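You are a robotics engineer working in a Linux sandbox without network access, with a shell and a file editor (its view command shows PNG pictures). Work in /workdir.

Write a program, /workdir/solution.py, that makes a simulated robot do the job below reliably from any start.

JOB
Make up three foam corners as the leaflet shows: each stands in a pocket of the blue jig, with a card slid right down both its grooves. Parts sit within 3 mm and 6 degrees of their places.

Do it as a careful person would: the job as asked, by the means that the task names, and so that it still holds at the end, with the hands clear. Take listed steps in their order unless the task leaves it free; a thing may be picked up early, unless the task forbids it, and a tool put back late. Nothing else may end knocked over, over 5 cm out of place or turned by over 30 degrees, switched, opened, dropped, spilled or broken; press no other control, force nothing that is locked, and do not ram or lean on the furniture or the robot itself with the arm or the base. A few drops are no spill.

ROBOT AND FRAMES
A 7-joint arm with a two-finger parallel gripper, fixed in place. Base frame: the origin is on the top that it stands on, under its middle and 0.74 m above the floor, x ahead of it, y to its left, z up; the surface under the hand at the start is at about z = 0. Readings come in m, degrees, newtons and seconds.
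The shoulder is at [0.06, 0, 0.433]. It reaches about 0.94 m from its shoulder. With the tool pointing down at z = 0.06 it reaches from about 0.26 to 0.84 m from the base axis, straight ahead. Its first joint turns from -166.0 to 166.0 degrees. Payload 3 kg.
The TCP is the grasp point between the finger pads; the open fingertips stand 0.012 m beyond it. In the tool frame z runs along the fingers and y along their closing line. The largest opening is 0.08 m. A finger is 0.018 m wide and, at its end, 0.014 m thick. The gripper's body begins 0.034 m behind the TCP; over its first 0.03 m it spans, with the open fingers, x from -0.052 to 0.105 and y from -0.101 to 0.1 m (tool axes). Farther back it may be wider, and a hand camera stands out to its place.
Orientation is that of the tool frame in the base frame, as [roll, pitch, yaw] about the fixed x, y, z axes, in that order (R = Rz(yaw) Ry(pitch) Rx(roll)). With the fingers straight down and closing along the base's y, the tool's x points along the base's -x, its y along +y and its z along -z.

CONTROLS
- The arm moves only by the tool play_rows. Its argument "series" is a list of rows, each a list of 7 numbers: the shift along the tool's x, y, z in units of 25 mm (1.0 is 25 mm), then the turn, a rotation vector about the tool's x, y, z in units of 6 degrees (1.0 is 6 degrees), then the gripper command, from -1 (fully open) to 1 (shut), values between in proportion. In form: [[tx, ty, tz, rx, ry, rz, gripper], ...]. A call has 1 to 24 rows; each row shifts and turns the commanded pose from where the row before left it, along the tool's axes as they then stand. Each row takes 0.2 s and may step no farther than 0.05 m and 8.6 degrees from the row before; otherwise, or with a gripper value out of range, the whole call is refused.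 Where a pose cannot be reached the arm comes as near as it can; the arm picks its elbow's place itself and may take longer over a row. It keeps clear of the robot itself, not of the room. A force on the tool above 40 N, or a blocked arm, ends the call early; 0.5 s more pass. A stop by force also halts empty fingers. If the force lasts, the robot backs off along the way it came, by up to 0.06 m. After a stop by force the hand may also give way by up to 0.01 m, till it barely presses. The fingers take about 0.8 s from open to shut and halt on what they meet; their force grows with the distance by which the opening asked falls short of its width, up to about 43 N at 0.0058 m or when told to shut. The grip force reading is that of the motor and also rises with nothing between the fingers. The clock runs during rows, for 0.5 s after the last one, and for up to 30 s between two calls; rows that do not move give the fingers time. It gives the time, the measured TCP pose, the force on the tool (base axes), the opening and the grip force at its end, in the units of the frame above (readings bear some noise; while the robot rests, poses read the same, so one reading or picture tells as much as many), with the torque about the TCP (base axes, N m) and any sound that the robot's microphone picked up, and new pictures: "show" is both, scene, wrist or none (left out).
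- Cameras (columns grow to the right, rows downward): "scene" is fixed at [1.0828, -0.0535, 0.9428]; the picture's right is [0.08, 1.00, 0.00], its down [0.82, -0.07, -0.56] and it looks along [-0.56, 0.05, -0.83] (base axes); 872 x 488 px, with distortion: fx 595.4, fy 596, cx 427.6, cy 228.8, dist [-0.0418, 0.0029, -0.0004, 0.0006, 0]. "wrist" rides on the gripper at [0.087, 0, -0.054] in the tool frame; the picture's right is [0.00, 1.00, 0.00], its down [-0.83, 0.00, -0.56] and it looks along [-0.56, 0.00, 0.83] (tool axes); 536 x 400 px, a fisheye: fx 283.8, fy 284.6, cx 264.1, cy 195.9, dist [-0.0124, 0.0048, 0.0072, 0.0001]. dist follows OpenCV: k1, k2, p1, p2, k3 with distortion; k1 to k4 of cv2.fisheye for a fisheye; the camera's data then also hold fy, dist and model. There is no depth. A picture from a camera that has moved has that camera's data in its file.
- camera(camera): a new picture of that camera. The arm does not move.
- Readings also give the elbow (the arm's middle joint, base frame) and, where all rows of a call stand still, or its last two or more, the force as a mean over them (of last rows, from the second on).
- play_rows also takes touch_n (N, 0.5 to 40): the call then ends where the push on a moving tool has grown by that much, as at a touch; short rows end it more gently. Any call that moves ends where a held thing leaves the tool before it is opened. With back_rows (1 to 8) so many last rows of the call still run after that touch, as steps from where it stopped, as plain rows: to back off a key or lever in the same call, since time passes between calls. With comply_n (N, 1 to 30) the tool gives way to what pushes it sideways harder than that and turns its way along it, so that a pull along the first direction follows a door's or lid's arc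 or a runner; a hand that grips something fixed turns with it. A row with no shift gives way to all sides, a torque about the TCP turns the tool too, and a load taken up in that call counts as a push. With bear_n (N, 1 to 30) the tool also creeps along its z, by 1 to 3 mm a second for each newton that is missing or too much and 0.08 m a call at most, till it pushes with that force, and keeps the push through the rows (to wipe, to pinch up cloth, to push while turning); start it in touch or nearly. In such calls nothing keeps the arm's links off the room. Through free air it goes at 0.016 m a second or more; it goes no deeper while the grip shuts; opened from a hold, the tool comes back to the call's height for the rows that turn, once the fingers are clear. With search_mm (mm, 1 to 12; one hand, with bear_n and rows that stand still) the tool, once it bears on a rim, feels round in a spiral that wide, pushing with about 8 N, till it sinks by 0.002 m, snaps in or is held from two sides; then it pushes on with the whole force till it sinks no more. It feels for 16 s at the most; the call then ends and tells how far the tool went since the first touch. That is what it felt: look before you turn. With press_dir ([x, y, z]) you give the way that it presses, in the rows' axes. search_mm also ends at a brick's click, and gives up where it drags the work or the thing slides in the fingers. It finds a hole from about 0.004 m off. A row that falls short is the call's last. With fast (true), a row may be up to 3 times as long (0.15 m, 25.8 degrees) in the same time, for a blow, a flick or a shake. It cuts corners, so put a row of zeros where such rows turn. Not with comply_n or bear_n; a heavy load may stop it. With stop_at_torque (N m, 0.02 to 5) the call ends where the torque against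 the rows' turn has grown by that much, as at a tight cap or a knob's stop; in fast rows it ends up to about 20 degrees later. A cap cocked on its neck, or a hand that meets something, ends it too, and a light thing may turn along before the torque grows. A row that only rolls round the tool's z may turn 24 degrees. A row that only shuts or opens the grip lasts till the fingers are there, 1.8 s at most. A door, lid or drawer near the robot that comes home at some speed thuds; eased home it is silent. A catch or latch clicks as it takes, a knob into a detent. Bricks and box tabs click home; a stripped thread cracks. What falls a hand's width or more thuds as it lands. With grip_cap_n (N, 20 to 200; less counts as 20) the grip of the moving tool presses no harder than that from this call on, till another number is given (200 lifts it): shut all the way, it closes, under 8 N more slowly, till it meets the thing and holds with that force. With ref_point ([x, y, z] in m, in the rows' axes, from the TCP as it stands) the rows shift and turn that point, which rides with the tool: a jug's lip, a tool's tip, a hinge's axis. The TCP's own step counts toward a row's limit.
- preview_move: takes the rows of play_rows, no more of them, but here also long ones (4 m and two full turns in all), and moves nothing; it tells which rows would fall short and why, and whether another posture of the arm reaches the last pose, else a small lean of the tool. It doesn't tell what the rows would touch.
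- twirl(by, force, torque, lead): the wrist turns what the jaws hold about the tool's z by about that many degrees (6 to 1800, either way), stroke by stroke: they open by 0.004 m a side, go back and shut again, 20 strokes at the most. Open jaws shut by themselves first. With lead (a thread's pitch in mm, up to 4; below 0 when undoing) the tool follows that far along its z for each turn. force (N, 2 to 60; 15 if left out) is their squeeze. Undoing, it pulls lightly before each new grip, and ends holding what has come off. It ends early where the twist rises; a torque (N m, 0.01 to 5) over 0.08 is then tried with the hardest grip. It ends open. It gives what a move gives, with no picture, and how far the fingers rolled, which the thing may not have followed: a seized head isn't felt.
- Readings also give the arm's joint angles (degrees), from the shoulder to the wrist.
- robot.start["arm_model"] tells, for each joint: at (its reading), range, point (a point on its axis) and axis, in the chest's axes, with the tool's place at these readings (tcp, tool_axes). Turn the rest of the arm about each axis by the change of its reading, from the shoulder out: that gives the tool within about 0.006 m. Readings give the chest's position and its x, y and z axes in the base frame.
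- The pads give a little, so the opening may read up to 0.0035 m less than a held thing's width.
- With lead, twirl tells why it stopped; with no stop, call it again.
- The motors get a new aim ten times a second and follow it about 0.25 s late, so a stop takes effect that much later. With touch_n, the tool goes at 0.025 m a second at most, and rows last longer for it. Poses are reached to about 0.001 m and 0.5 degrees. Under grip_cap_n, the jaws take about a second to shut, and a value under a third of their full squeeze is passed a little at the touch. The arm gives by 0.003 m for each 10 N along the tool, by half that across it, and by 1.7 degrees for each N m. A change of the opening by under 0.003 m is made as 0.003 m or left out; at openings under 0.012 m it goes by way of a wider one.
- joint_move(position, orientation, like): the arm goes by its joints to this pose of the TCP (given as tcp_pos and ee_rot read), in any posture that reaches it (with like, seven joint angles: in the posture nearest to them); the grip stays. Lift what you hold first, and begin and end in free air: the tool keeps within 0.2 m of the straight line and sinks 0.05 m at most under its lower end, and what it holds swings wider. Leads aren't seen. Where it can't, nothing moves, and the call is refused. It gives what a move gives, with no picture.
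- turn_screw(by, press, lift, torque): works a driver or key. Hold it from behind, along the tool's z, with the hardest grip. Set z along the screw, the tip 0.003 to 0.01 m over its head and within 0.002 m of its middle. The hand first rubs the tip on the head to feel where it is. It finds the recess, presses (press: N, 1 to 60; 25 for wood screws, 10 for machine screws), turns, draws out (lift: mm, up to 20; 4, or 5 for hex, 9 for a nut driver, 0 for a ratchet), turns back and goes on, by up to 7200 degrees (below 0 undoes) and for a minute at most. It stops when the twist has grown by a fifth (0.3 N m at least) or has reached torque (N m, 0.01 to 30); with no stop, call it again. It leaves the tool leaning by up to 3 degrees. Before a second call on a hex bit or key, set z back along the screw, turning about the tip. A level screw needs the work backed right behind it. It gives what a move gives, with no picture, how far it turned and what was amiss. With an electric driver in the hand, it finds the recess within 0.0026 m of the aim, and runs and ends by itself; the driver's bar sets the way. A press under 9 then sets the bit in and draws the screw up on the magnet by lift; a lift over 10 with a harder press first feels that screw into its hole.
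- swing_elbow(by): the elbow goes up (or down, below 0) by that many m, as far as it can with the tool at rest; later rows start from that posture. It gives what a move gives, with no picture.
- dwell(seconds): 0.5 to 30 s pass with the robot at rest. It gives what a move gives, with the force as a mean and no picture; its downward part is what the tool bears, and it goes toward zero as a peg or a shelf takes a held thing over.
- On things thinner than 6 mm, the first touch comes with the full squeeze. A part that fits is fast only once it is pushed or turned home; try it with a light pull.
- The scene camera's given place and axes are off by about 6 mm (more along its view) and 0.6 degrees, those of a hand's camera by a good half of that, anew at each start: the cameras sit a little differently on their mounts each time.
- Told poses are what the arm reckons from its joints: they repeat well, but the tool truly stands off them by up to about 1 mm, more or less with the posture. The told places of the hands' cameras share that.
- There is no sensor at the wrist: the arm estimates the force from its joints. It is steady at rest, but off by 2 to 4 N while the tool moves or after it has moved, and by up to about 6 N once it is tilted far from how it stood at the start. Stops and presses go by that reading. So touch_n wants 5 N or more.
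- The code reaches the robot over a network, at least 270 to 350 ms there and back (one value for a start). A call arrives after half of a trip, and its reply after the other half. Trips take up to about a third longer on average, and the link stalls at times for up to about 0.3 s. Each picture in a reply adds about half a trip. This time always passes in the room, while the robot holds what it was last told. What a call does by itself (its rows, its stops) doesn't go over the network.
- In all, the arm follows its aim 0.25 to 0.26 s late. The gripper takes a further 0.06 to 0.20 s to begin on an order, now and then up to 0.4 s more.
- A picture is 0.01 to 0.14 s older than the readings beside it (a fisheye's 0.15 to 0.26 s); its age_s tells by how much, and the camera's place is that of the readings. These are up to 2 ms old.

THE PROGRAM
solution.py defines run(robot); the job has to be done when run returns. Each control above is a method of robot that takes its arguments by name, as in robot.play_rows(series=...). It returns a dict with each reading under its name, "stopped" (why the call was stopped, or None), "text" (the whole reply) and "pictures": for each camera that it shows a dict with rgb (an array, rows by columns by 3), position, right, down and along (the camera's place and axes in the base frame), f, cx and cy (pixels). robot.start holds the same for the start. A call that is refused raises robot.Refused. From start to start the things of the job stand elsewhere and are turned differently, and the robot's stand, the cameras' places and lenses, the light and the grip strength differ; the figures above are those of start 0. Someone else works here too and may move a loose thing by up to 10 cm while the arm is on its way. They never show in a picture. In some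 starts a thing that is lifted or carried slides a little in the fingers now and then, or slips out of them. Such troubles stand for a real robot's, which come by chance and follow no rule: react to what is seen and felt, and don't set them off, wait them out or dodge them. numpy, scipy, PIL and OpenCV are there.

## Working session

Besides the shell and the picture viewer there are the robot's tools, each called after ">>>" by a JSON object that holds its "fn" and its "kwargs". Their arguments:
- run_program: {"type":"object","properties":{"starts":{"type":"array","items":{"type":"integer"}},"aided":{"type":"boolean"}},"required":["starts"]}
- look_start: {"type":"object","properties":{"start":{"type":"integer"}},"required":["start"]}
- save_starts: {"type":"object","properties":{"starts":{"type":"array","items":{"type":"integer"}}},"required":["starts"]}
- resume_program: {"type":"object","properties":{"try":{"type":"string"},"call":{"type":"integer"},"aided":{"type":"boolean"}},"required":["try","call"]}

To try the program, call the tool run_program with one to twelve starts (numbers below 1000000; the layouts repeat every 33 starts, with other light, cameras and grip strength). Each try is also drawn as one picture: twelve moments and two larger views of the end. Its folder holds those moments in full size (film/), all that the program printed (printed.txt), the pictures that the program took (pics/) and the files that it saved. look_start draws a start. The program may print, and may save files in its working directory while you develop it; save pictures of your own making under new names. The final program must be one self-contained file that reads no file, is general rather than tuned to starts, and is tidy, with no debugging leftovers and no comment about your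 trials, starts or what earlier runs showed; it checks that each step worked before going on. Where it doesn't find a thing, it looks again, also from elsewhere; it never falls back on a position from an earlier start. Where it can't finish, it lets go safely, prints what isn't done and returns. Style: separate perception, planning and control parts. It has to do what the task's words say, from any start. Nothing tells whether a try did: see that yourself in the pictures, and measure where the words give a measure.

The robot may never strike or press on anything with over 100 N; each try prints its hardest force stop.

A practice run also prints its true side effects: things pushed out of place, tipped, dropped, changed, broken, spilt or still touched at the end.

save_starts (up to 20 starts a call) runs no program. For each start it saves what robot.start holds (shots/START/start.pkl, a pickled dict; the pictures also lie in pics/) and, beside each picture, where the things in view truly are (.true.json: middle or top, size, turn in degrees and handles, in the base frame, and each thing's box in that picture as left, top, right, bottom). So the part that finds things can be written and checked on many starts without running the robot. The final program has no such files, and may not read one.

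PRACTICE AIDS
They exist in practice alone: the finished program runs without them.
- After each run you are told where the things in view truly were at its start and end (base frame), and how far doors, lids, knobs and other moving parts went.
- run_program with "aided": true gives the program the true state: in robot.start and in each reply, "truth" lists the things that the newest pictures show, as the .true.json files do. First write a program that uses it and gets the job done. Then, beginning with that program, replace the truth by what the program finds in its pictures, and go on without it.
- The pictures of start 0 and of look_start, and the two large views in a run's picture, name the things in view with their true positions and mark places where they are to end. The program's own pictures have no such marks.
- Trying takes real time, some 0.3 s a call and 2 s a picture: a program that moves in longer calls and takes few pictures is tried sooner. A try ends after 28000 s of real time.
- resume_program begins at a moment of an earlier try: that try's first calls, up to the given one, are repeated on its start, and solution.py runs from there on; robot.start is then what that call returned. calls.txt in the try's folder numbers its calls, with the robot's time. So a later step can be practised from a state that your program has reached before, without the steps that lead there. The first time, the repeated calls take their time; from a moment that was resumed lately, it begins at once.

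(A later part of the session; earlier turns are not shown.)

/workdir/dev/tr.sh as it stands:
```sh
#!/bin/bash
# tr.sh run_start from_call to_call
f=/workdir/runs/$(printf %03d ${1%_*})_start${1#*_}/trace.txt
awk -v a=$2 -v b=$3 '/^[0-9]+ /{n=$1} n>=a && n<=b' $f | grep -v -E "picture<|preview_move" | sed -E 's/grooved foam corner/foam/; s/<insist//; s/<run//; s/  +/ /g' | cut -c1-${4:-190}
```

>>> {"fn": "run_program", "kwargs": {"starts": [1,5,9,12,18,22], "aided": true}}

```text
start 1: the program ran to its end; ended at 1335 s after 557 calls; force stops 0; side effects: none; picture: runs/054_start1/film.png
truly, at the start (base frame, m): corner jig middle [0.388, 0.298, 0.015], turned -55.0 degrees; grooved foam corner middle [0.742, 0.226, 0.056], turned -177.0 degrees; kraft facing card middle [0.117, 0.344, 0.047], turned 180.0 degrees; kraft facing card middle [0.117, 0.285, 0.047], turned 180.0 degrees; grooved foam corner middle [0.616, 0.23, 0.056], turned -89.0 degrees; kraft facing card middle [0.117, 0.234, 0.047], turned 180.0 degrees; kraft facing card middle [0.033, 0.34, 0.047], turned 180.0 degrees; grooved foam corner middle [0.701, 0.424, 0.055], turned 18.0 degrees; kraft facing card middle [0.033, 0.285, 0.047], turned 180.0 degrees; kraft facing card middle [0.033, 0.23, 0.047], turned 180.0 degrees; card stand middle [0.075, 0.287, 0.012], turned 180.0 degrees
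truly, at the end (base frame, m): corner jig middle [0.388, 0.298, 0.015], turned -55.0 degrees; grooved foam corner middle [0.387, 0.293, 0.064], turned -55.0 degrees; kraft facing card middle [0.299, 0.399, 0.073], turned 35.0 degrees; kraft facing card middle [0.412, 0.298, 0.073], turned 126.0 degrees; grooved foam corner middle [0.322, 0.386, 0.064], turned -55.0 degrees; kraft facing card middle [0.364, 0.306, 0.073], turned 35.0 degrees; kraft facing card middle [0.347, 0.391, 0.073], turned 126.0 degrees; grooved foam corner middle [0.452, 0.201, 0.064], turned -55.0 degrees; kraft facing card middle [0.429, 0.213, 0.073], turned 35.0 degrees; kraft facing card middle [0.477, 0.205, 0.073], turned 125.0 degrees; card stand middle [0.076, 0.288, 0.012], turned -180.0 degrees
44 Setback DROP card [118. 343. 105.]
44 Setback: the held thing left the tool (injected).
66 Done restock False
97 Done card v3/28 0.78 [119. 383.  45.] t179 n90 []
97 Done restock True
183 Setback DROP card [ 34. 402. 178.]
183 Setback: the held thing left the tool (injected).
198 Done card v3/48 0.74 [ 33. 375.  25.] t90 n1 
198 Done nudge0 [ 81. 406.  15.] > [ -9. 408.] 0 4s
214 Done card v3/51 0.89 [-35. 364.   5.] t92 n6 
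214 Done nudge0 [ -1. 403.  15.] > [-42. 374.] 0 2s
232 Done card v3/54 0.89 [-48. 354.   4.] t87 n6 
232 Done nudge0 [-13. 387.  15.] > [-47. 365.] 0 1s
246 Done card v3/57 0.92 [-53. 351.   5.] t93 n7 
246 Done nudge0 [ -6. 363.  15.] > [-46. 363.] 0 2s
264 Done card v3/60 0.90 [-53. 351.   5.] t87 n7 
264 Done None 4s
264 Done make_room False [ 69. 382.]
264 Done restock False
320 Done card v3/74 0.91 [-53. 351.   5.] t87 n6 
320 Done nudge0 [-16. 381.  15.] > [-49. 358.] 0 1s
334 Done card v3/77 0.91 [-56. 349.   4.] t92 n6 
334 Done nudge0 [-15. 369.  15.] > [-55. 369.] 0 3s
347 Done card v3/80 0.91 [-57. 348.   4.] t92 n6 
347 Done None 5s
347 Done make_room False [ 66. 382.]
347 Done restock False
378 Done card v3/87 0.90 [-57. 349.   4.] t87 n6 
378 Done nudge0 [-17. 374.  15.] > [-51. 353.] 0 0s
394 Done card v3/90 0.89 [-59. 348.   4.] t87 n6 
394 Done None 15s
394 Done make_room False [ 66. 383.]
401 Done card v3/93 0.90 [-59. 348.   5.] t87 n7 
401 Done nudge0 [-72. 412.   9.] > [-64. 399.] 0 1s
417 Done card v3/96 0.90 [-58. 340.   4.] t88 n7 
417 Done nudge0 [-31. 282.   9.] > [-57. 330.] 0 1s
440 Done card v3/99 0.92 [-74. 382.   1.] t89 n3 
440 Done nudge22 [-58. 326.   9.] > [-89. 403.] 21 1s
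458 Done card v3/102 0.91 [-82. 453.   1.] t89 n3 
458 Done nudge0 [-125.  486.   12.] > [-90. 483.] 0 1s
470 Done card v3/105 0.92 [-60. 447.   1.] t91 n3 
470 Done nudge22 [-80. 393.   9.] > [-61. 445.] 0 1s
486 Done card v3/108 0.93 [-44. 493.   1.] t91 n3 
487 Done scoop lean 56 slant 0
507 Done restock True
555 Done: three corners are made up.

start 5: the program ran to its end; ended at 968 s after 438 calls; force stops 0; side effects: none; picture: runs/054_start5/film.png
truly, at the start (base frame, m): corner jig middle [0.464, 0.358, 0.015], turned 157.0 degrees; grooved foam corner middle [0.858, 0.275, 0.056], turned -176.0 degrees; kraft facing card middle [0.217, 0.394, 0.047], turned 180.0 degrees; kraft facing card middle [0.217, 0.335, 0.047], turned 180.0 degrees; grooved foam corner middle [0.732, 0.277, 0.056], turned -88.0 degrees; kraft facing card middle [0.217, 0.284, 0.047], turned 180.0 degrees; kraft facing card middle [0.133, 0.39, 0.047], turned 180.0 degrees; grooved foam corner middle [0.778, 0.49, 0.054], turned 44.0 degrees; kraft facing card middle [0.133, 0.335, 0.047], turned 180.0 degrees; kraft facing card middle [0.133, 0.28, 0.047], turned 180.0 degrees; corner leaflet middle [0.489, 0.034, 0.133], turned -173.0 degrees
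truly, at the end (base frame, m): corner jig middle [0.464, 0.358, 0.015], turned 157.0 degrees; grooved foam corner middle [0.463, 0.363, 0.064], turned 158.0 degrees; kraft facing card middle [0.547, 0.301, 0.073], turned 158.0 degrees; kraft facing card middle [0.444, 0.345, 0.073], turned 158.0 degrees; grooved foam corner middle [0.566, 0.319, 0.064], turned 158.0 degrees; kraft facing card middle [0.339, 0.388, 0.073], turned 158.0 degrees; kraft facing card middle [0.592, 0.321, 0.073], turned 68.0 degrees; grooved foam corner middle [0.357, 0.406, 0.064], turned 158.0 degrees; kraft facing card middle [0.489, 0.364, 0.073], turned 68.0 degrees; kraft facing card middle [0.383, 0.407, 0.073], turned 67.0 degrees; card stand middle [0.174, 0.337, 0.012], turned 180.0 degrees
51 Setback DROP card [217. 416. 154.]
51 Setback: the held thing left the tool (injected).
65 Done card v3/18 0.89 [216. 465.   1.] t90 n0 
65 Done nudge0 [266. 443.   9.] > [211. 443.] 0 1s
85 Done card v3/21 0.90 [181. 473.   1.] t91 n1 
85 Done nudge0 [224. 453.   9.] > [ 80. 523.] 0 1s
102 Done card v3/24 0.84 [ 45. 539.   1.] t89 n1 
103 Done scoop lean 46 slant 0
123 Done restock True
229 Setback DROP card [132. 362. 129.]
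229 Setback: the held thing left the tool (injected).
243 Done card v3/50 0.83 [134. 449.   4.] t85 n5 
243 Done nudge0 [180. 435.   9.] > [115. 461.] 0 1s
260 Done card v3/53 0.85 [ 75. 462.   1.] t89 n1 
260 Done nudge0 [ 66. 399.   9.] > [ 64. 454.] 0 2s
276 Done card v3/56 0.87 [ 75. 508.   1.] t89 n2 
276 Done nudge22 [ 73. 450.   9.] > [ 88. 492.] 18 1s
293 Done card v3/59 0.86 [ 72. 540.   1.] t90 n0 
294 Done scoop lean 45 slant 0
315 Done restock True
436 Done: three corners are made up.

start 9: the program ran to its end; ended at 1131 s after 518 calls; force stops 0; side effects: none; picture: runs/054_start9/film.png
truly, at the start (base frame, m): corner jig middle [0.387, 0.333, 0.015], turned 92.0 degrees; grooved foam corner middle [0.784, 0.264, 0.056], turned 168.0 degrees; kraft facing card middle [0.167, 0.394, 0.047], turned 180.0 degrees; kraft facing card middle [0.167, 0.335, 0.047], turned 180.0 degrees; grooved foam corner middle [0.663, 0.301, 0.056], turned -104.0 degrees; kraft facing card middle [0.167, 0.284, 0.047], turned 180.0 degrees; kraft facing card middle [0.083, 0.39, 0.047], turned 180.0 degrees; grooved foam corner middle [0.8, 0.471, 0.054], turned -18.0 degrees; kraft facing card middle [0.083, 0.335, 0.047], turned 180.0 degrees; kraft facing card middle [0.083, 0.28, 0.047], turned 180.0 degrees; card stand middle [0.125, 0.337, 0.012], turned 180.0 degrees; corner leaflet middle [0.397, 0.002, 0.133], turned 175.0 degrees; corner board middle [0.741, 0.341, 0.003], turned 164.0 degrees
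truly, at the end (base frame, m): corner jig middle [0.387, 0.333, 0.015], turned 92.0 degrees; grooved foam corner middle [0.39, 0.336, 0.064], turned 92.0 degrees; kraft facing card middle [0.366, 0.346, 0.073], turned -88.0 degrees; kraft facing card middle [0.406, 0.2, 0.073], turned 2.0 degrees; grooved foam corner middle [0.394, 0.223, 0.064], turned 92.0 degrees; kraft facing card middle [0.363, 0.459, 0.073], turned 92.0 degrees; kraft facing card middle [0.37, 0.233, 0.073], turned 92.0 degrees; grooved foam corner middle [0.388, 0.449, 0.064], turned 92.0 degrees; kraft facing card middle [0.403, 0.313, 0.073], turned 2.0 degrees; kraft facing card middle [0.4, 0.427, 0.073], turned -178.0 degrees; card stand middle [0.125, 0.337, 0.012], turned -180.0 degrees
52 Setback DROP card [182. 402. 225.]
52 Setback: the held thing left the tool (injected).
73 Done restock False
190 Setback DROP card [ 83. 396. 129.]
190 Setback: the held thing left the tool (injected).
201 Done card v3/53 0.83 [168. 416.  25.] t90 n3 
201 Done nudge0 [121. 396.  29.] > [211. 395.] 0 8s
214 Done card v3/56 0.89 [206. 435.  18.] t74 n24 
215 Done scoop lean 37 slant 0
254 Done restock True
285 Done card v3/65 0.89 [ 85. 454.  17.] t113 n23 
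285 Done nudge0 [ 89. 394.  39.] > [ 85. 454.] 0 1s
300 Done card v3/68 0.84 [ 84. 470.  13.] t73 n17 
300 Done nudge0 [131. 471.   9.] > [ 41. 469.] 0 2s
315 Done card v3/71 0.91 [  2. 473.   1.] t91 n1 
315 Done nudge22 [  3. 415.   9.] > [ -7. 492.] 20 1s
330 Done card v3/74 0.91 [  9. 539.   1.] t89 n2 
331 Done scoop lean 46 slant 0
373 Done restock True
516 Done: three corners are made up.

start 12: the program ran to its end; ended at 1308 s after 599 calls; force stops 0; side effects: none; picture: runs/054_start12/film.png
truly, at the start (base frame, m): corner jig middle [0.427, 0.342, 0.015], turned 104.0 degrees; grooved foam corner middle [0.893, 0.227, 0.056], turned -156.0 degrees; kraft facing card middle [0.217, 0.394, 0.047], turned 180.0 degrees; kraft facing card middle [0.217, 0.335, 0.047], turned 180.0 degrees; grooved foam corner middle [0.726, 0.312, 0.056], turned 69.0 degrees; kraft facing card middle [0.217, 0.284, 0.047], turned 180.0 degrees; kraft facing card middle [0.133, 0.39, 0.047], turned 180.0 degrees; grooved foam corner middle [0.816, 0.487, 0.053], turned 99.0 degrees; kraft facing card middle [0.133, 0.335, 0.047], turned 180.0 degrees; kraft facing card middle [0.133, 0.28, 0.047], turned 180.0 degrees; corner leaflet middle [0.457, 0.009, 0.133], turned -175.0 degrees
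truly, at the end (base frame, m): corner jig middle [0.427, 0.342, 0.015], turned 104.0 degrees; grooved foam corner middle [0.429, 0.347, 0.064], turned 104.0 degrees; kraft facing card middle [0.43, 0.24, 0.073], turned 104.0 degrees; kraft facing card middle [0.404, 0.351, 0.073], turned 104.0 degrees; grooved foam corner middle [0.456, 0.235, 0.064], turned 104.0 degrees; kraft facing card middle [0.378, 0.46, 0.073], turned 104.0 degrees; kraft facing card middle [0.472, 0.215, 0.073], turned 14.0 degrees; grooved foam corner middle [0.403, 0.455, 0.064], turned 104.0 degrees; kraft facing card middle [0.446, 0.326, 0.073], turned -166.0 degrees; kraft facing card middle [0.419, 0.435, 0.073], turned 14.0 degrees; card stand middle [0.175, 0.337, 0.012], turned 180.0 degrees
44 Setback: the corner doesn't go down into its pocket.
81 Setback DROP card [237. 402. 225.]
81 Setback: the held thing left the tool (injected).
95 Done card v3/26 0.89 [219. 468.   0.] t91 n1 
95 Done nudge0 [169. 454.   9.] > [224. 453.] 0 1s
113 Done card v3/29 0.93 [256. 477.   0.] t90 n1 
113 Done nudge0 [283. 420.   9.] > [250. 488.] 0 1s
128 Done card v3/32 0.91 [227. 537.   1.] t90 n1 
129 Done scoop lean 50 slant 0
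149 Done restock True
284 Setback DROP card [133. 363. 129.]
284 Setback: the held thing left the tool (injected).
298 Done card v3/65 0.84 [133. 387.  24.] t90 n1 
298 Done nudge0 [180. 367.  15.] > [ 90. 368.] 0 5s
313 Done card v3/68 0.88 [ 86. 419.   7.] t90 n1 
313 Done nudge0 [ 87. 359.  15.] > [ 86. 429.] 0 0s
330 Done card v3/71 0.90 [ 87. 458.   1.] t90 n1 
330 Done nudge0 [145. 459.   9.] > [ 90. 458.] 0 1s
348 Done card v3/74 0.92 [ 40. 459.   1.] t90 n2 
348 Done nudge22 [ 40. 416.   9.] > [ 58. 539.] 66 1s
366 Done card v3/77 0.93 [ 53. 508.   1.] t90 n2 
366 Done nudge22 [ 32. 472.   9.] > [ 53. 526.] 27 1s
381 Done card v3/80 0.93 [ 61. 520.   1.] t90 n2 
381 Done nudge0 [ 96. 465.   9.] > [ 64. 489.] 0 1s
398 Done card v3/83 0.93 [ 39. 541.   1.] t90 n2 
399 Done scoop lean 50 slant 0
420 Done restock True
456 Setback DROP foam [781. 489. 142.]
456 Setback: the fingers hold nothing.
465 Done foam v3/95 0.84 [802. 495.  49.] t89 n3 
476 Setback DROP foam [784. 454. 260.]
476 Setback: stopped in row 5: the held thing left the tool; the commanded pose is now the measured one.
483 Done foam v3/100 0.84 [800. 351.  51.] t90 n90 
597 Done: three corners are made up.

start 18: the program ran to its end; ended at 1833 s after 786 calls; force stops 0; side effects: fc card1 on the floor; picture: runs/054_start18/film.png
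truly, at the start (base frame, m): corner jig middle [0.494, -0.123, 0.015], turned -96.0 degrees; grooved foam corner middle [0.721, -0.422, 0.056], turned 137.0 degrees; kraft facing card middle [0.326, 0.09, 0.047], turned 135.0 degrees; kraft facing card middle [0.285, 0.049, 0.047], turned 135.0 degrees; grooved foam corner middle [0.636, -0.328, 0.056], turned -135.0 degrees; kraft facing card middle [0.248, 0.012, 0.047], turned 135.0 degrees; kraft facing card middle [0.264, 0.147, 0.047], turned 135.0 degrees; grooved foam corner middle [0.77, -0.29, 0.056], turned 46.0 degrees; kraft facing card middle [0.225, 0.108, 0.047], turned 135.0 degrees; kraft facing card middle [0.186, 0.069, 0.047], turned 135.0 degrees; card stand middle [0.256, 0.079, 0.012], turned 135.0 degrees
truly, at the end (base frame, m): corner jig middle [0.494, -0.123, 0.015], turned -96.0 degrees; grooved foam corner middle [0.478, -0.238, 0.064], turned -96.0 degrees; kraft facing card middle [0.464, 0.156, -0.739], turned 175.0 degrees; kraft facing card middle [0.494, 0.01, 0.073], turned -6.0 degrees; grooved foam corner middle [0.502, -0.014, 0.064], turned -96.0 degrees; kraft facing card middle [0.481, -0.101, 0.073], turned -6.0 degrees; kraft facing card middle [0.524, -0.027, 0.073], turned 84.0 degrees; grooved foam corner middle [0.489, -0.126, 0.064], turned -96.0 degrees; kraft facing card middle [0.512, -0.138, 0.073], turned 84.0 degrees; kraft facing card middle [0.5, -0.252, 0.073], turned 83.0 degrees; card stand middle [0.255, 0.079, 0.012], turned 135.0 degrees
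26 Setback DROP foam [ 617. -258.  147.]
26 Setback: stopped in row 5: the held thing left the tool; the commanded pose is now the measured one.
35 Done foam v3/12 0.88 [ 580. -307.   56.] t0 n90 []
46 Setback DROP foam [ 584. -213.  147.]
46 Setback: stopped in row 5: the held thing left the tool; the commanded pose is now the measured one.
55 Done foam v3/17 0.88 [ 672. -211.   52.] t89 n8 
63 Setback DROP foam [ 672. -166.  142.]
63 Setback: stopped in row 6: the held thing left the tool; the commanded pose is now the measured one.
72 Done foam v3/21 0.80 [ 698. -174.   50.] t90 n7 
127 Setback DROP card [388. 148. 225.]
127 Setback: the held thing left the tool (injected).
142 Done card v3/38 0.76 [384. 145.  43.] t177 n87 []
143 Done scoop lean 3 slant 0
163 Done restock True
175 Setback DROP card [464.  49. 225.]
175 Setback: stopped in row 5: the held thing left the tool; the commanded pose is now the measured one.
186 Done card v3/45 0.89 [435. 159.   5.] t94 n9 
186 Done nudge0 [388. 207.   9.] > [444. 150.] 0 0s
200 Done card v3/48 0.88 [435. 159.   5.] t87 n9 
200 Done None 1s
200 Done make_room False [311. 137.]
200 Done restock False
315 Setback DROP card [330. 215. 178.]
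315 Setback: the held thing left the tool (injected).
338 Done card v6/83 0.60 [328. 215.  59.] t3 n88 [([464, 156, -739], 90)]
339 Done scoop lean 3 slant 0
358 Done restock True
396 Done restock False
614 Setback: no card is left in the stand.
784 Not done: the corner in pocket 3 isn't made up.

start 22: the program ran to its end; ended at 1356 s after 586 calls; force stops 2, the hardest at 40 N; side effects: none; picture: runs/054_start22/film.png
truly, at the start (base frame, m): corner jig middle [0.433, 0.37, 0.015], turned 77.0 degrees; grooved foam corner middle [0.846, 0.331, 0.056], turned -170.0 degrees; kraft facing card middle [0.217, 0.394, 0.047], turned 180.0 degrees; kraft facing card middle [0.217, 0.335, 0.047], turned 180.0 degrees; grooved foam corner middle [0.72, 0.32, 0.056], turned -82.0 degrees; kraft facing card middle [0.217, 0.284, 0.047], turned 180.0 degrees; kraft facing card middle [0.133, 0.39, 0.047], turned 180.0 degrees; grooved foam corner middle [0.77, 0.45, 0.056], turned 99.0 degrees; kraft facing card middle [0.133, 0.335, 0.047], turned 180.0 degrees; kraft facing card middle [0.133, 0.28, 0.047], turned 180.0 degrees; corner leaflet middle [0.539, 0.038, 0.133], turned -177.0 degrees; corner board middle [0.777, 0.386, 0.003], turned -174.0 degrees; card stand middle [0.175, 0.337, 0.012], turned 180.0 degrees
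truly, at the end (base frame, m): corner jig middle [0.433, 0.37, 0.015], turned 77.0 degrees; grooved foam corner middle [0.461, 0.484, 0.064], turned 77.0 degrees; kraft facing card middle [0.391, 0.28, 0.073], turned 77.0 degrees; kraft facing card middle [0.416, 0.389, 0.073], turned 77.0 degrees; grooved foam corner middle [0.412, 0.264, 0.064], turned 77.0 degrees; kraft facing card middle [0.441, 0.499, 0.073], turned 77.0 degrees; kraft facing card middle [0.417, 0.238, 0.073], turned 167.0 degrees; grooved foam corner middle [0.436, 0.374, 0.064], turned 77.0 degrees; kraft facing card middle [0.443, 0.348, 0.073], turned 168.0 degrees; kraft facing card middle [0.467, 0.459, 0.073], turned 167.0 degrees; card stand middle [0.175, 0.338, 0.012], turned 179.0 degrees
52 Setback DROP card [252. 389. 225.]
52 Setback: the held thing left the tool (injected).
64 Done card v3/18 0.87 [217. 463.   1.] t89 n1 
64 Done nudge0 [265. 444.   9.] > [210. 444.] 0 1s
81 Done card v3/21 0.90 [175. 470.   1.] t90 n0 
81 Done nudge0 [220. 454.   9.] > [ 74. 507.] 0 2s
98 Done card v3/24 0.91 [ 37. 520.   1.] t89 n1 
98 Done nudge0 [  5. 466.   9.] > [ 16. 494.] 0 1s
113 Done card v3/27 0.89 [ 44. 540.   1.] t90 n0 
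114 Done scoop lean 45 slant 0
134 Done restock True
233 Setback DROP card [250. 357. 225.]
233 Setback: the held thing left the tool (injected).
244 Done card v3/53 0.88 [165. 407.  21.] t69 n26 
244 Done nudge0 [213. 411.  15.] > [ 73. 412.] 0 0s
275 Done card v3/56 0.90 [ 44. 405.  22.] t67 n28 
276 Done SIDE
276 Done scoop lean 44 slant 90
284 Setback: the fingers missed the stray card.
295 Done card v3/67 0.92 [ 54. 415.  18.] t82 n31 
295 Done nudge0 [ 43. 367.  39.] > [ 58. 435.] 0 0s
311 Done card v3/70 0.90 [ 57. 424.  15.] t95 n26 
312 Done SIDE
312 Done scoop lean 20 slant 90
319 Setback: the fingers missed the stray card.
332 Done card v3/74 0.86 [ 60. 428.   6.] t86 n6 
332 Done nudge0 [ 69. 360.  15.] > [ 68. 420.] 0 1s
351 Done card v3/77 0.90 [ 56. 471.   4.] t87 n6 
351 Done nudge0 [  6. 450.   9.] > [ 25. 479.] 0 1s
367 Done card v3/80 0.91 [ 59. 473.   5.] t88 n6 
367 Done nudge0 [120. 446.   9.] > [ 74. 476.] 0 1s
382 Done card v3/83 0.91 [ 36. 486.   1.] t90 n1 
382 Done nudge0 [ -1. 451.   9.] > [ 23. 501.] 0 1s
399 Done card v3/86 0.92 [ 62. 521.   1.] t89 n3 
399 Done nudge22 [ 31. 492.   9.] > [ 56. 527.] 18 1s
417 Done card v3/89 0.90 [ 88. 540.   1.] t90 n0 
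418 Done scoop lean 50 slant 0
439 Done restock True
584 Done: three corners are made up.
```

```bash
cd /workdir && cat dev/show.py | head -60; dev/tr.sh 54_18 175 215 220
```

```text
# show.py run[_start] "[views]" cols scale "(crop)" [nofit]
exec(open('/workdir/dev/lib.py').read())
a=sys.argv[1].split('_')
L=load(int(a[0]),*a[1:]); idx=eval(sys.argv[2]); sc=float(sys.argv[4]); crop=eval(sys.argv[5]) if len(sys.argv)>5 else None
ims=[draw(lview(L[i]),[] if len(sys.argv)>6 else lfits(L[i]),sc,crop,f"{i} {L[i]['name']}") for i in idx]
mont(ims,int(sys.argv[3]),'/workdir/tmp/a.png')
175 386s move<travel<face_wall n10 p[464.2 49.3 224.8] r[179.8, 0.2, -74.2] w0.0 F[0.5, 0.3, -0.3] q[ -6 1 12 155 0 25 -99] STOP stopped in row 5: the held thing left the tool; the commanded pose is now the measured one 
Setback DROP card [464. 49. 225.]
Setback: stopped in row 5: the held thing left the tool; the commanded pose is now the measured one.
176 387s move<travel<withdraw n1 p[464.5 49.2 224.8] r[179.8, 0.1, -74.2] w0.0 F[1.1, 0.4, -0.5] q[ -6 1 12 155 0 25 -99] 
177 390s move<travel<look_at n10 p[463.6 -44.5 189.7] r[179.7, 5.9, -141.4] w0.0 F[1.2, 0.9, 0.4] q[-11 7 6 157 16 13 -60] 
 VIEW 42 wrist
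 locate corner jig (494.4 -122.5 -0.6 y-96.1 t0.0) merit 0.95 moved [ 0.3 -0. -0.6] [ 0. -0. 0.] err [ 0.4 0.5 -0.6] -0.1
 locate foam (502.4 -13.1 13.3 y-96.3 t0.0) merit 0.84 moved [0.1 0.1 0.1] [ 0. 0. -0.] err [ 0.4 0.9 -0.7] -0.3
 OFFSET 0 [ 0.3 -0.6 0.1] [ 0. 0. -0.2] {}
179 394s move<travel<look_at n7 p[416.8 44.2 210.4] r[-179.6, -4.3, -173.0] w0.0 F[-0.1, -0.2, 0.8] q[ -3 -2 11 161 0 26 0] 
 VIEW 43 wrist
181 396s move<travel<look_at n1 p[417. 43.9 210.3] r[-179.8, -4.3, -172.8] w0.0 F[0.0, -0.1, 0.8] q[ -3 -2 11 161 0 26 0] 
182 400s move<travel<look_at n12 p[460.6 -11.3 209.7] r[-180.0, -4.0, -93.2] w0.0 F[0.5, 1.0, 0.4] q[ -8 3 6 156 -12 22 -78] 
 VIEW 44 wrist
184 406s move<travel<look_at n24 p[447.6 102.4 209.6] r[179.6, -3.6, 113.9] w0.0 F[1.9, -0.6, -0.8] q[ 6 3 9 156 9 22 73] 
185 407s move<travel<look_at n1 p[446.4 107. 210.3] r[179.9, -4.3, 106.9] w0.0 F[0.8, -1.0, -1.0] q[ 6 3 9 156 11 22 79] 
 VIEW 45 wrist
 locate card stand (311.2 137.1 -0.1 y135.0 t0.0) merit 0.82 moved [-0.2 0.1 -0.1] [0. 0. 0.1] err [-0.8 0.1 -0.1] -0.0
 locate card stand (311.2 137.1 -0.2 y135.0 t0.0) merit 0.82 moved [-0.2 0.1 -0.2] [0. 0. 0.1] err [-0.8 0.1 -0.2] -0.0
Done card v3/45 0.89 [435. 159. 5.] t94 n9 
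Done nudge0 [388. 207. 9.] > [444. 150.] 0 0s
187 416s move<travel<nudge n24 p[408.3 171.4 197.3] r[179.8, 1.4, -79.2] w0.0 F[0.8, 0.1, 0.2] q[ 4 4 22 158 0 18 -75] 
188 420s move<travel<nudge n16 p[387.4 206.4 114.5] r[-179.9, 0.0, 14.8] w0.0 F[1.5, -0.1, -0.5] q[ 13 22 11 153 -37 7 -135] 
189 425s feel<nudge<try_nudge n24 p[387.5 207.1 42.7] r[-179.9, 0.1, 14.8] w0.0 F[1.3, 0.0, 1.1] q[ 27 37 -4 146 -43 -4 -127] STOP stopped in row 20: the force on the tool changed by as much as was asked; the commanded p
190 426s feel<nudge<try_nudge n1 p[386.7 206.8 45.2] r[-179.9, 0.0, 14.8] w0.0 F[2.2, 0.3, 0.0] q[ 27 36 -4 146 -43 -3 -127] 
191 427s feel<nudge<try_nudge n7 p[387.3 207.1 42.7] r[-179.9, 0.1, 14.8] w0.0 F[1.5, -0.7, 1.4] q[ 27 37 -4 146 -43 -3 -127] STOP stopped in row 3: the force on the tool changed by as much as was asked; the commanded po
192 428s move<back_up<nudge n2 p[387.5 205.9 63.2] r[-179.9, 0.0, 14.8] w0.0 F[-0.1, 0.8, -0.9] q[ 24 33 -1 148 -44 -1 -128] 
193 434s move<travel<look_at n24 p[390.5 155.6 211.1] r[178.4, -2.9, -121.3] w0.0 F[1.2, 0.9, -0.4] q[-12 -2 38 160 2 24 -35] 
194 436s move<travel<look_at n5 p[390.9 141.6 210.4] r[180.0, -4.3, -157.0] w0.0 F[1.1, 1.3, 0.3] q[-14 -2 38 161 4 26 -2] 
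 VIEW 46 wrist
196 440s move<travel<look_at n12 p[447.6 100.9 209.4] r[-179.9, -4.4, -76.9] w0.0 F[-0.2, 1.2, 0.0] q[-18 3 31 156 -16 22 -74] 
 VIEW 47 wrist
198 447s move<travel<look_at n24 p[404. 205.2 210.6] r[179.5, -3.8, 129.8] w0.0 F[0.5, -0.3, 0.0] q[ -1 3 31 156 6 22 74] 
199 448s move<travel<look_at n1 p[401.3 209.9 210.4] r[-179.8, -4.4, 123.0] w0.0 F[2.6, 0.8, -0.4] q[ 0 3 31 156 7 22 81] 
 VIEW 48 wrist
 locate card stand (311.4 137.1 -0.1 y134.8 t0.0) merit 0.78 moved [-0.2 -0.2 -0.1] [-0. 0. -0.1] err [-0.6 0.1 -0.1] -0.2
 locate card stand (311.4 137.1 -0.1 y134.8 t0.0) merit 0.78 moved [-0.2 -0.2 -0.1] [-0. 0. -0.1] err [-0.6 0.1 -0.1] -0.2
Done card v3/48 0.88 [435. 159. 5.] t87 n9 
Done None 1s
Done make_room False [311. 137.]
Done restock False
201 454s open<pick_card<face_wall n2 p[401.4 209.8 210.4] r[-179.8, -4.4, 123.1] w22.0 F[2.7, 0.7, -0.4] q[ 0 3 31 156 7 22 81] 
202 459s move<travel<pick_card n24 p[350. 221.1 192.1] r[179.9, 0.4, -66.5] w22.0 F[2.3, 0.6, -0.4] q[ -4 2 40 162 -4 16 -73] 
203 461s move<travel<pick_card n3 p[342.1 222.8 189.6] r[-179.8, 0.1, -44.9] w22.0 F[1.2, 0.5, 0.5] q[ -5 2 41 163 -6 15 -93] 
 VIEW 49 wrist
 locate card stand (311.5 137.2 -0.2 y134.8 t0.0) merit 0.76 moved [-0. -0.1 -0.2] [-0. -0. -0.1] err [-0.5 0.2 -0.2] -0.2
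 locate card stand (311.5 137.2 -0.2 y134.8 t0.0) merit 0.77 moved [-0. -0.1 -0.2] [-0. -0. -0.1] err [-0.5 0.2 -0.2] -0.2
205 464s move<pick_card<face_wall n2 p[321.6 206.2 115. ] r[-179.7, -0.2, -45.2] w22.0 F[0.2, 1.5, 0.9] q[ 23 19 3 160 -54 1 -56] 
206 466s feel<pick_card<face_wall n9 p[321.6 206. 80. ] r[-179.8, -0.1, -45.2] w22.0 F[0.7, 0.4, 0.7] q[ 38 28 -12 155 -60 -6 -47] 
207 468s pinch<take<pinch_card n2 p[321.7 205.9 79.8] r[-179.8, -0.1, -45.2] w1.5 F[0.7, 0.4, 0.7] q[ 38 28 -12 155 -60 -7 -47] 
208 470s move<slide_stand<pick_card n5 p[345.7 230.1 79.4] r[179.8, -0.1, -45.2] w1.5 F[-0.6, -2.2, 1.3] q[ 26 29 1 151 -55 1 -53] 
209 471s move<draw_card<pick_card n3 p[346.3 230.3 103.9] r[-180.0, -0.2, -45.2] w1.5 F[0.5, 1.3, -0.8] q[ 19 24 8 154 -50 5 -57] heard: thud
210 472s move<draw_card<pick_card n3 p[346.1 230.3 177.6] r[-180.0, -0.1, -45.1] w1.5 F[1.5, 0.5, -0.3] q[ -5 7 39 161 -20 14 -82] 
211 476s move<travel<face_wall n13 p[520.9 -26.8 213.4] r[179.9, 0.0, -96.4] w1.5 F[1.5, 0.5, 1.0] q[-32 11 28 145 -11 26 -79] 
212 477s raise_elbow<travel<face_wall n0 p[520.9 -26.7 213.2] r[179.9, 0.0, -96.4] w1.5 F[1.4, -0.2, 1.0] q[-32 11 28 145 -11 26 -79] out of reach, approached as far as the arm can: row 1
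213 478s move<line_up<face_wall n1 p[522.1 -26.8 213.5] r[-180.0, 0.0, -96.4] w1.5 F[1.0, 0.1, 0.8] q[-32 11 28 144 -11 26 -79] 
 VIEW 50 wrist
 held card moved [-1. -0. -0.1] [0. 0. 0.] err [ 0. 0.2 -0.7] -0.4
 locate foam (502.1 -13.2 13.9 y-96.4 t0.1) merit 0.85 moved [ 0.1 -0.2 0.5] [ 0. 0.1 -0.1] err [ 0.1 0.8 -0.1] -0.4
215 481s move<line_up<face_wall n1 p[520.6 -28.4 194.8] r[-180.0, 0.0, -96.4] w1.5 F[1.0, 0.8, 0.5] q[-31 14 26 144 -15 24 -76] 
```

```bash
cd /workdir && python3 dev/show.py 54_18 "[43,44,45,48]" 2 1.4 None && cat dev/tnudge.py
```

```text
exec(open('/workdir/dev/lib.py').read())
import time
def cases(runs):
    for run, st in runs:
        R = Reach(shot(st)); L = load(run, st); last = []
        for i, e in enumerate(L):
            if 'plan' not in e: continue
            card, futile, ed, things = e['plan']
            c = transform(card, CARD.middle)
            if any(np.linalg.norm(c - l) < 0.02 for l in last): continue
            last.append(c)
            edge = Edge.__new__(Edge); edge.__dict__.update(ed); edge.outline = hull_of(edge.outline)
            yield (run, st, i), R, card, edge, [(SOL[n] if n else LEAFLET_BERTH, p) for n, p in things]
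def plot(card, edge, things, way, label):
    c = transform(card, CARD.middle); S = 1.0
    im = np.full((400, 400, 3), 255, np.uint8)
    px = lambda p: np.int32((np.asarray(p)[..., :2] - c[:2]) * [1e3, -1e3] * S + 200)
    cv2.polylines(im, [px(edge.outline)], True, (0, 200, 0)); cv2.polylines(im, [px(transform(edge.pose, [[edge.span[0], 0, 0], [edge.span[1], 0, 0]]))], False, (0, 100, 0), 2)
    for s, p in things:
        for o, *lv in s.prisms: cv2.polylines(im, [cv2.convexHull(px(transform(p, [[*xy, z] for xy in o for z in lv])))], True, (0, 0, 200) if s is CARD else (120, 120, 120))
    cs = transform(card, CARD_OUTLINE); cv2.polylines(im, [px(cs)], True, (0, 140, 255), 2)
    for q in cs: cv2.putText(im, '%.0f' % (q[2] * 1e3), tuple(px(q).tolist()), 0, .4, (0, 0, 0))
    if way:
        cv2.polylines(im, [px(np.array([w[:3, 3] for w in way[0]]))], False, (255, 0, 0), 2)
        for side in (-1, 1): cv2.polylines(im, [px(transform(way[0][0], [[x * 0.009, side * (way[1] / 2 + y), 0] for x, y in ((-1, 0), (1, 0), (1, .014), (-1, .014))]))], True, (255, 0, 0))
    cv2.putText(im, label, (4, 14), 0, .45, (0, 0, 0)); cv2.rectangle(im, (0, 0), (399, 399), (0, 0, 0)); return im
if __name__ == '__main__':
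    ims = []
    for key, R, card, edge, things in cases(eval(sys.argv[1])):
        t0 = time.time(); n = plan_nudge(R, card, [], edge, things); dt = time.time() - t0
        print(key, (transform(card, CARD.middle) * 1e3).round(), 'n%.0f' % np.degrees(np.arccos(abs(card[2, 1]))), 'cards', sum(s is CARD for s, _ in things), n and ('z%.0f' % (n[0][0][2, 3] * 1e3 - 12), n[1], round(apart(n[0][0], n[0][-1])[0] * 1e3), round(apart(n[0][0], n[0][-1])[1])), '%.1fs' % dt)
        ims.append(plot(card, edge, things, n, '%s %s' % (key, n and 'z%.0f' % (n[0][0][2, 3] * 1e3 - 12))))
    for k in range(0, len(ims), 20):
        part = ims[k:k + 20]; part += [np.zeros_like(ims[0])] * (-len(part) % 5)
        cv2.imwrite('/workdir/tmp/n%d.png' % (k // 20), np.vstack([np.hstack(part[j:j + 5]) for j in range(0, len(part), 5)]))
```

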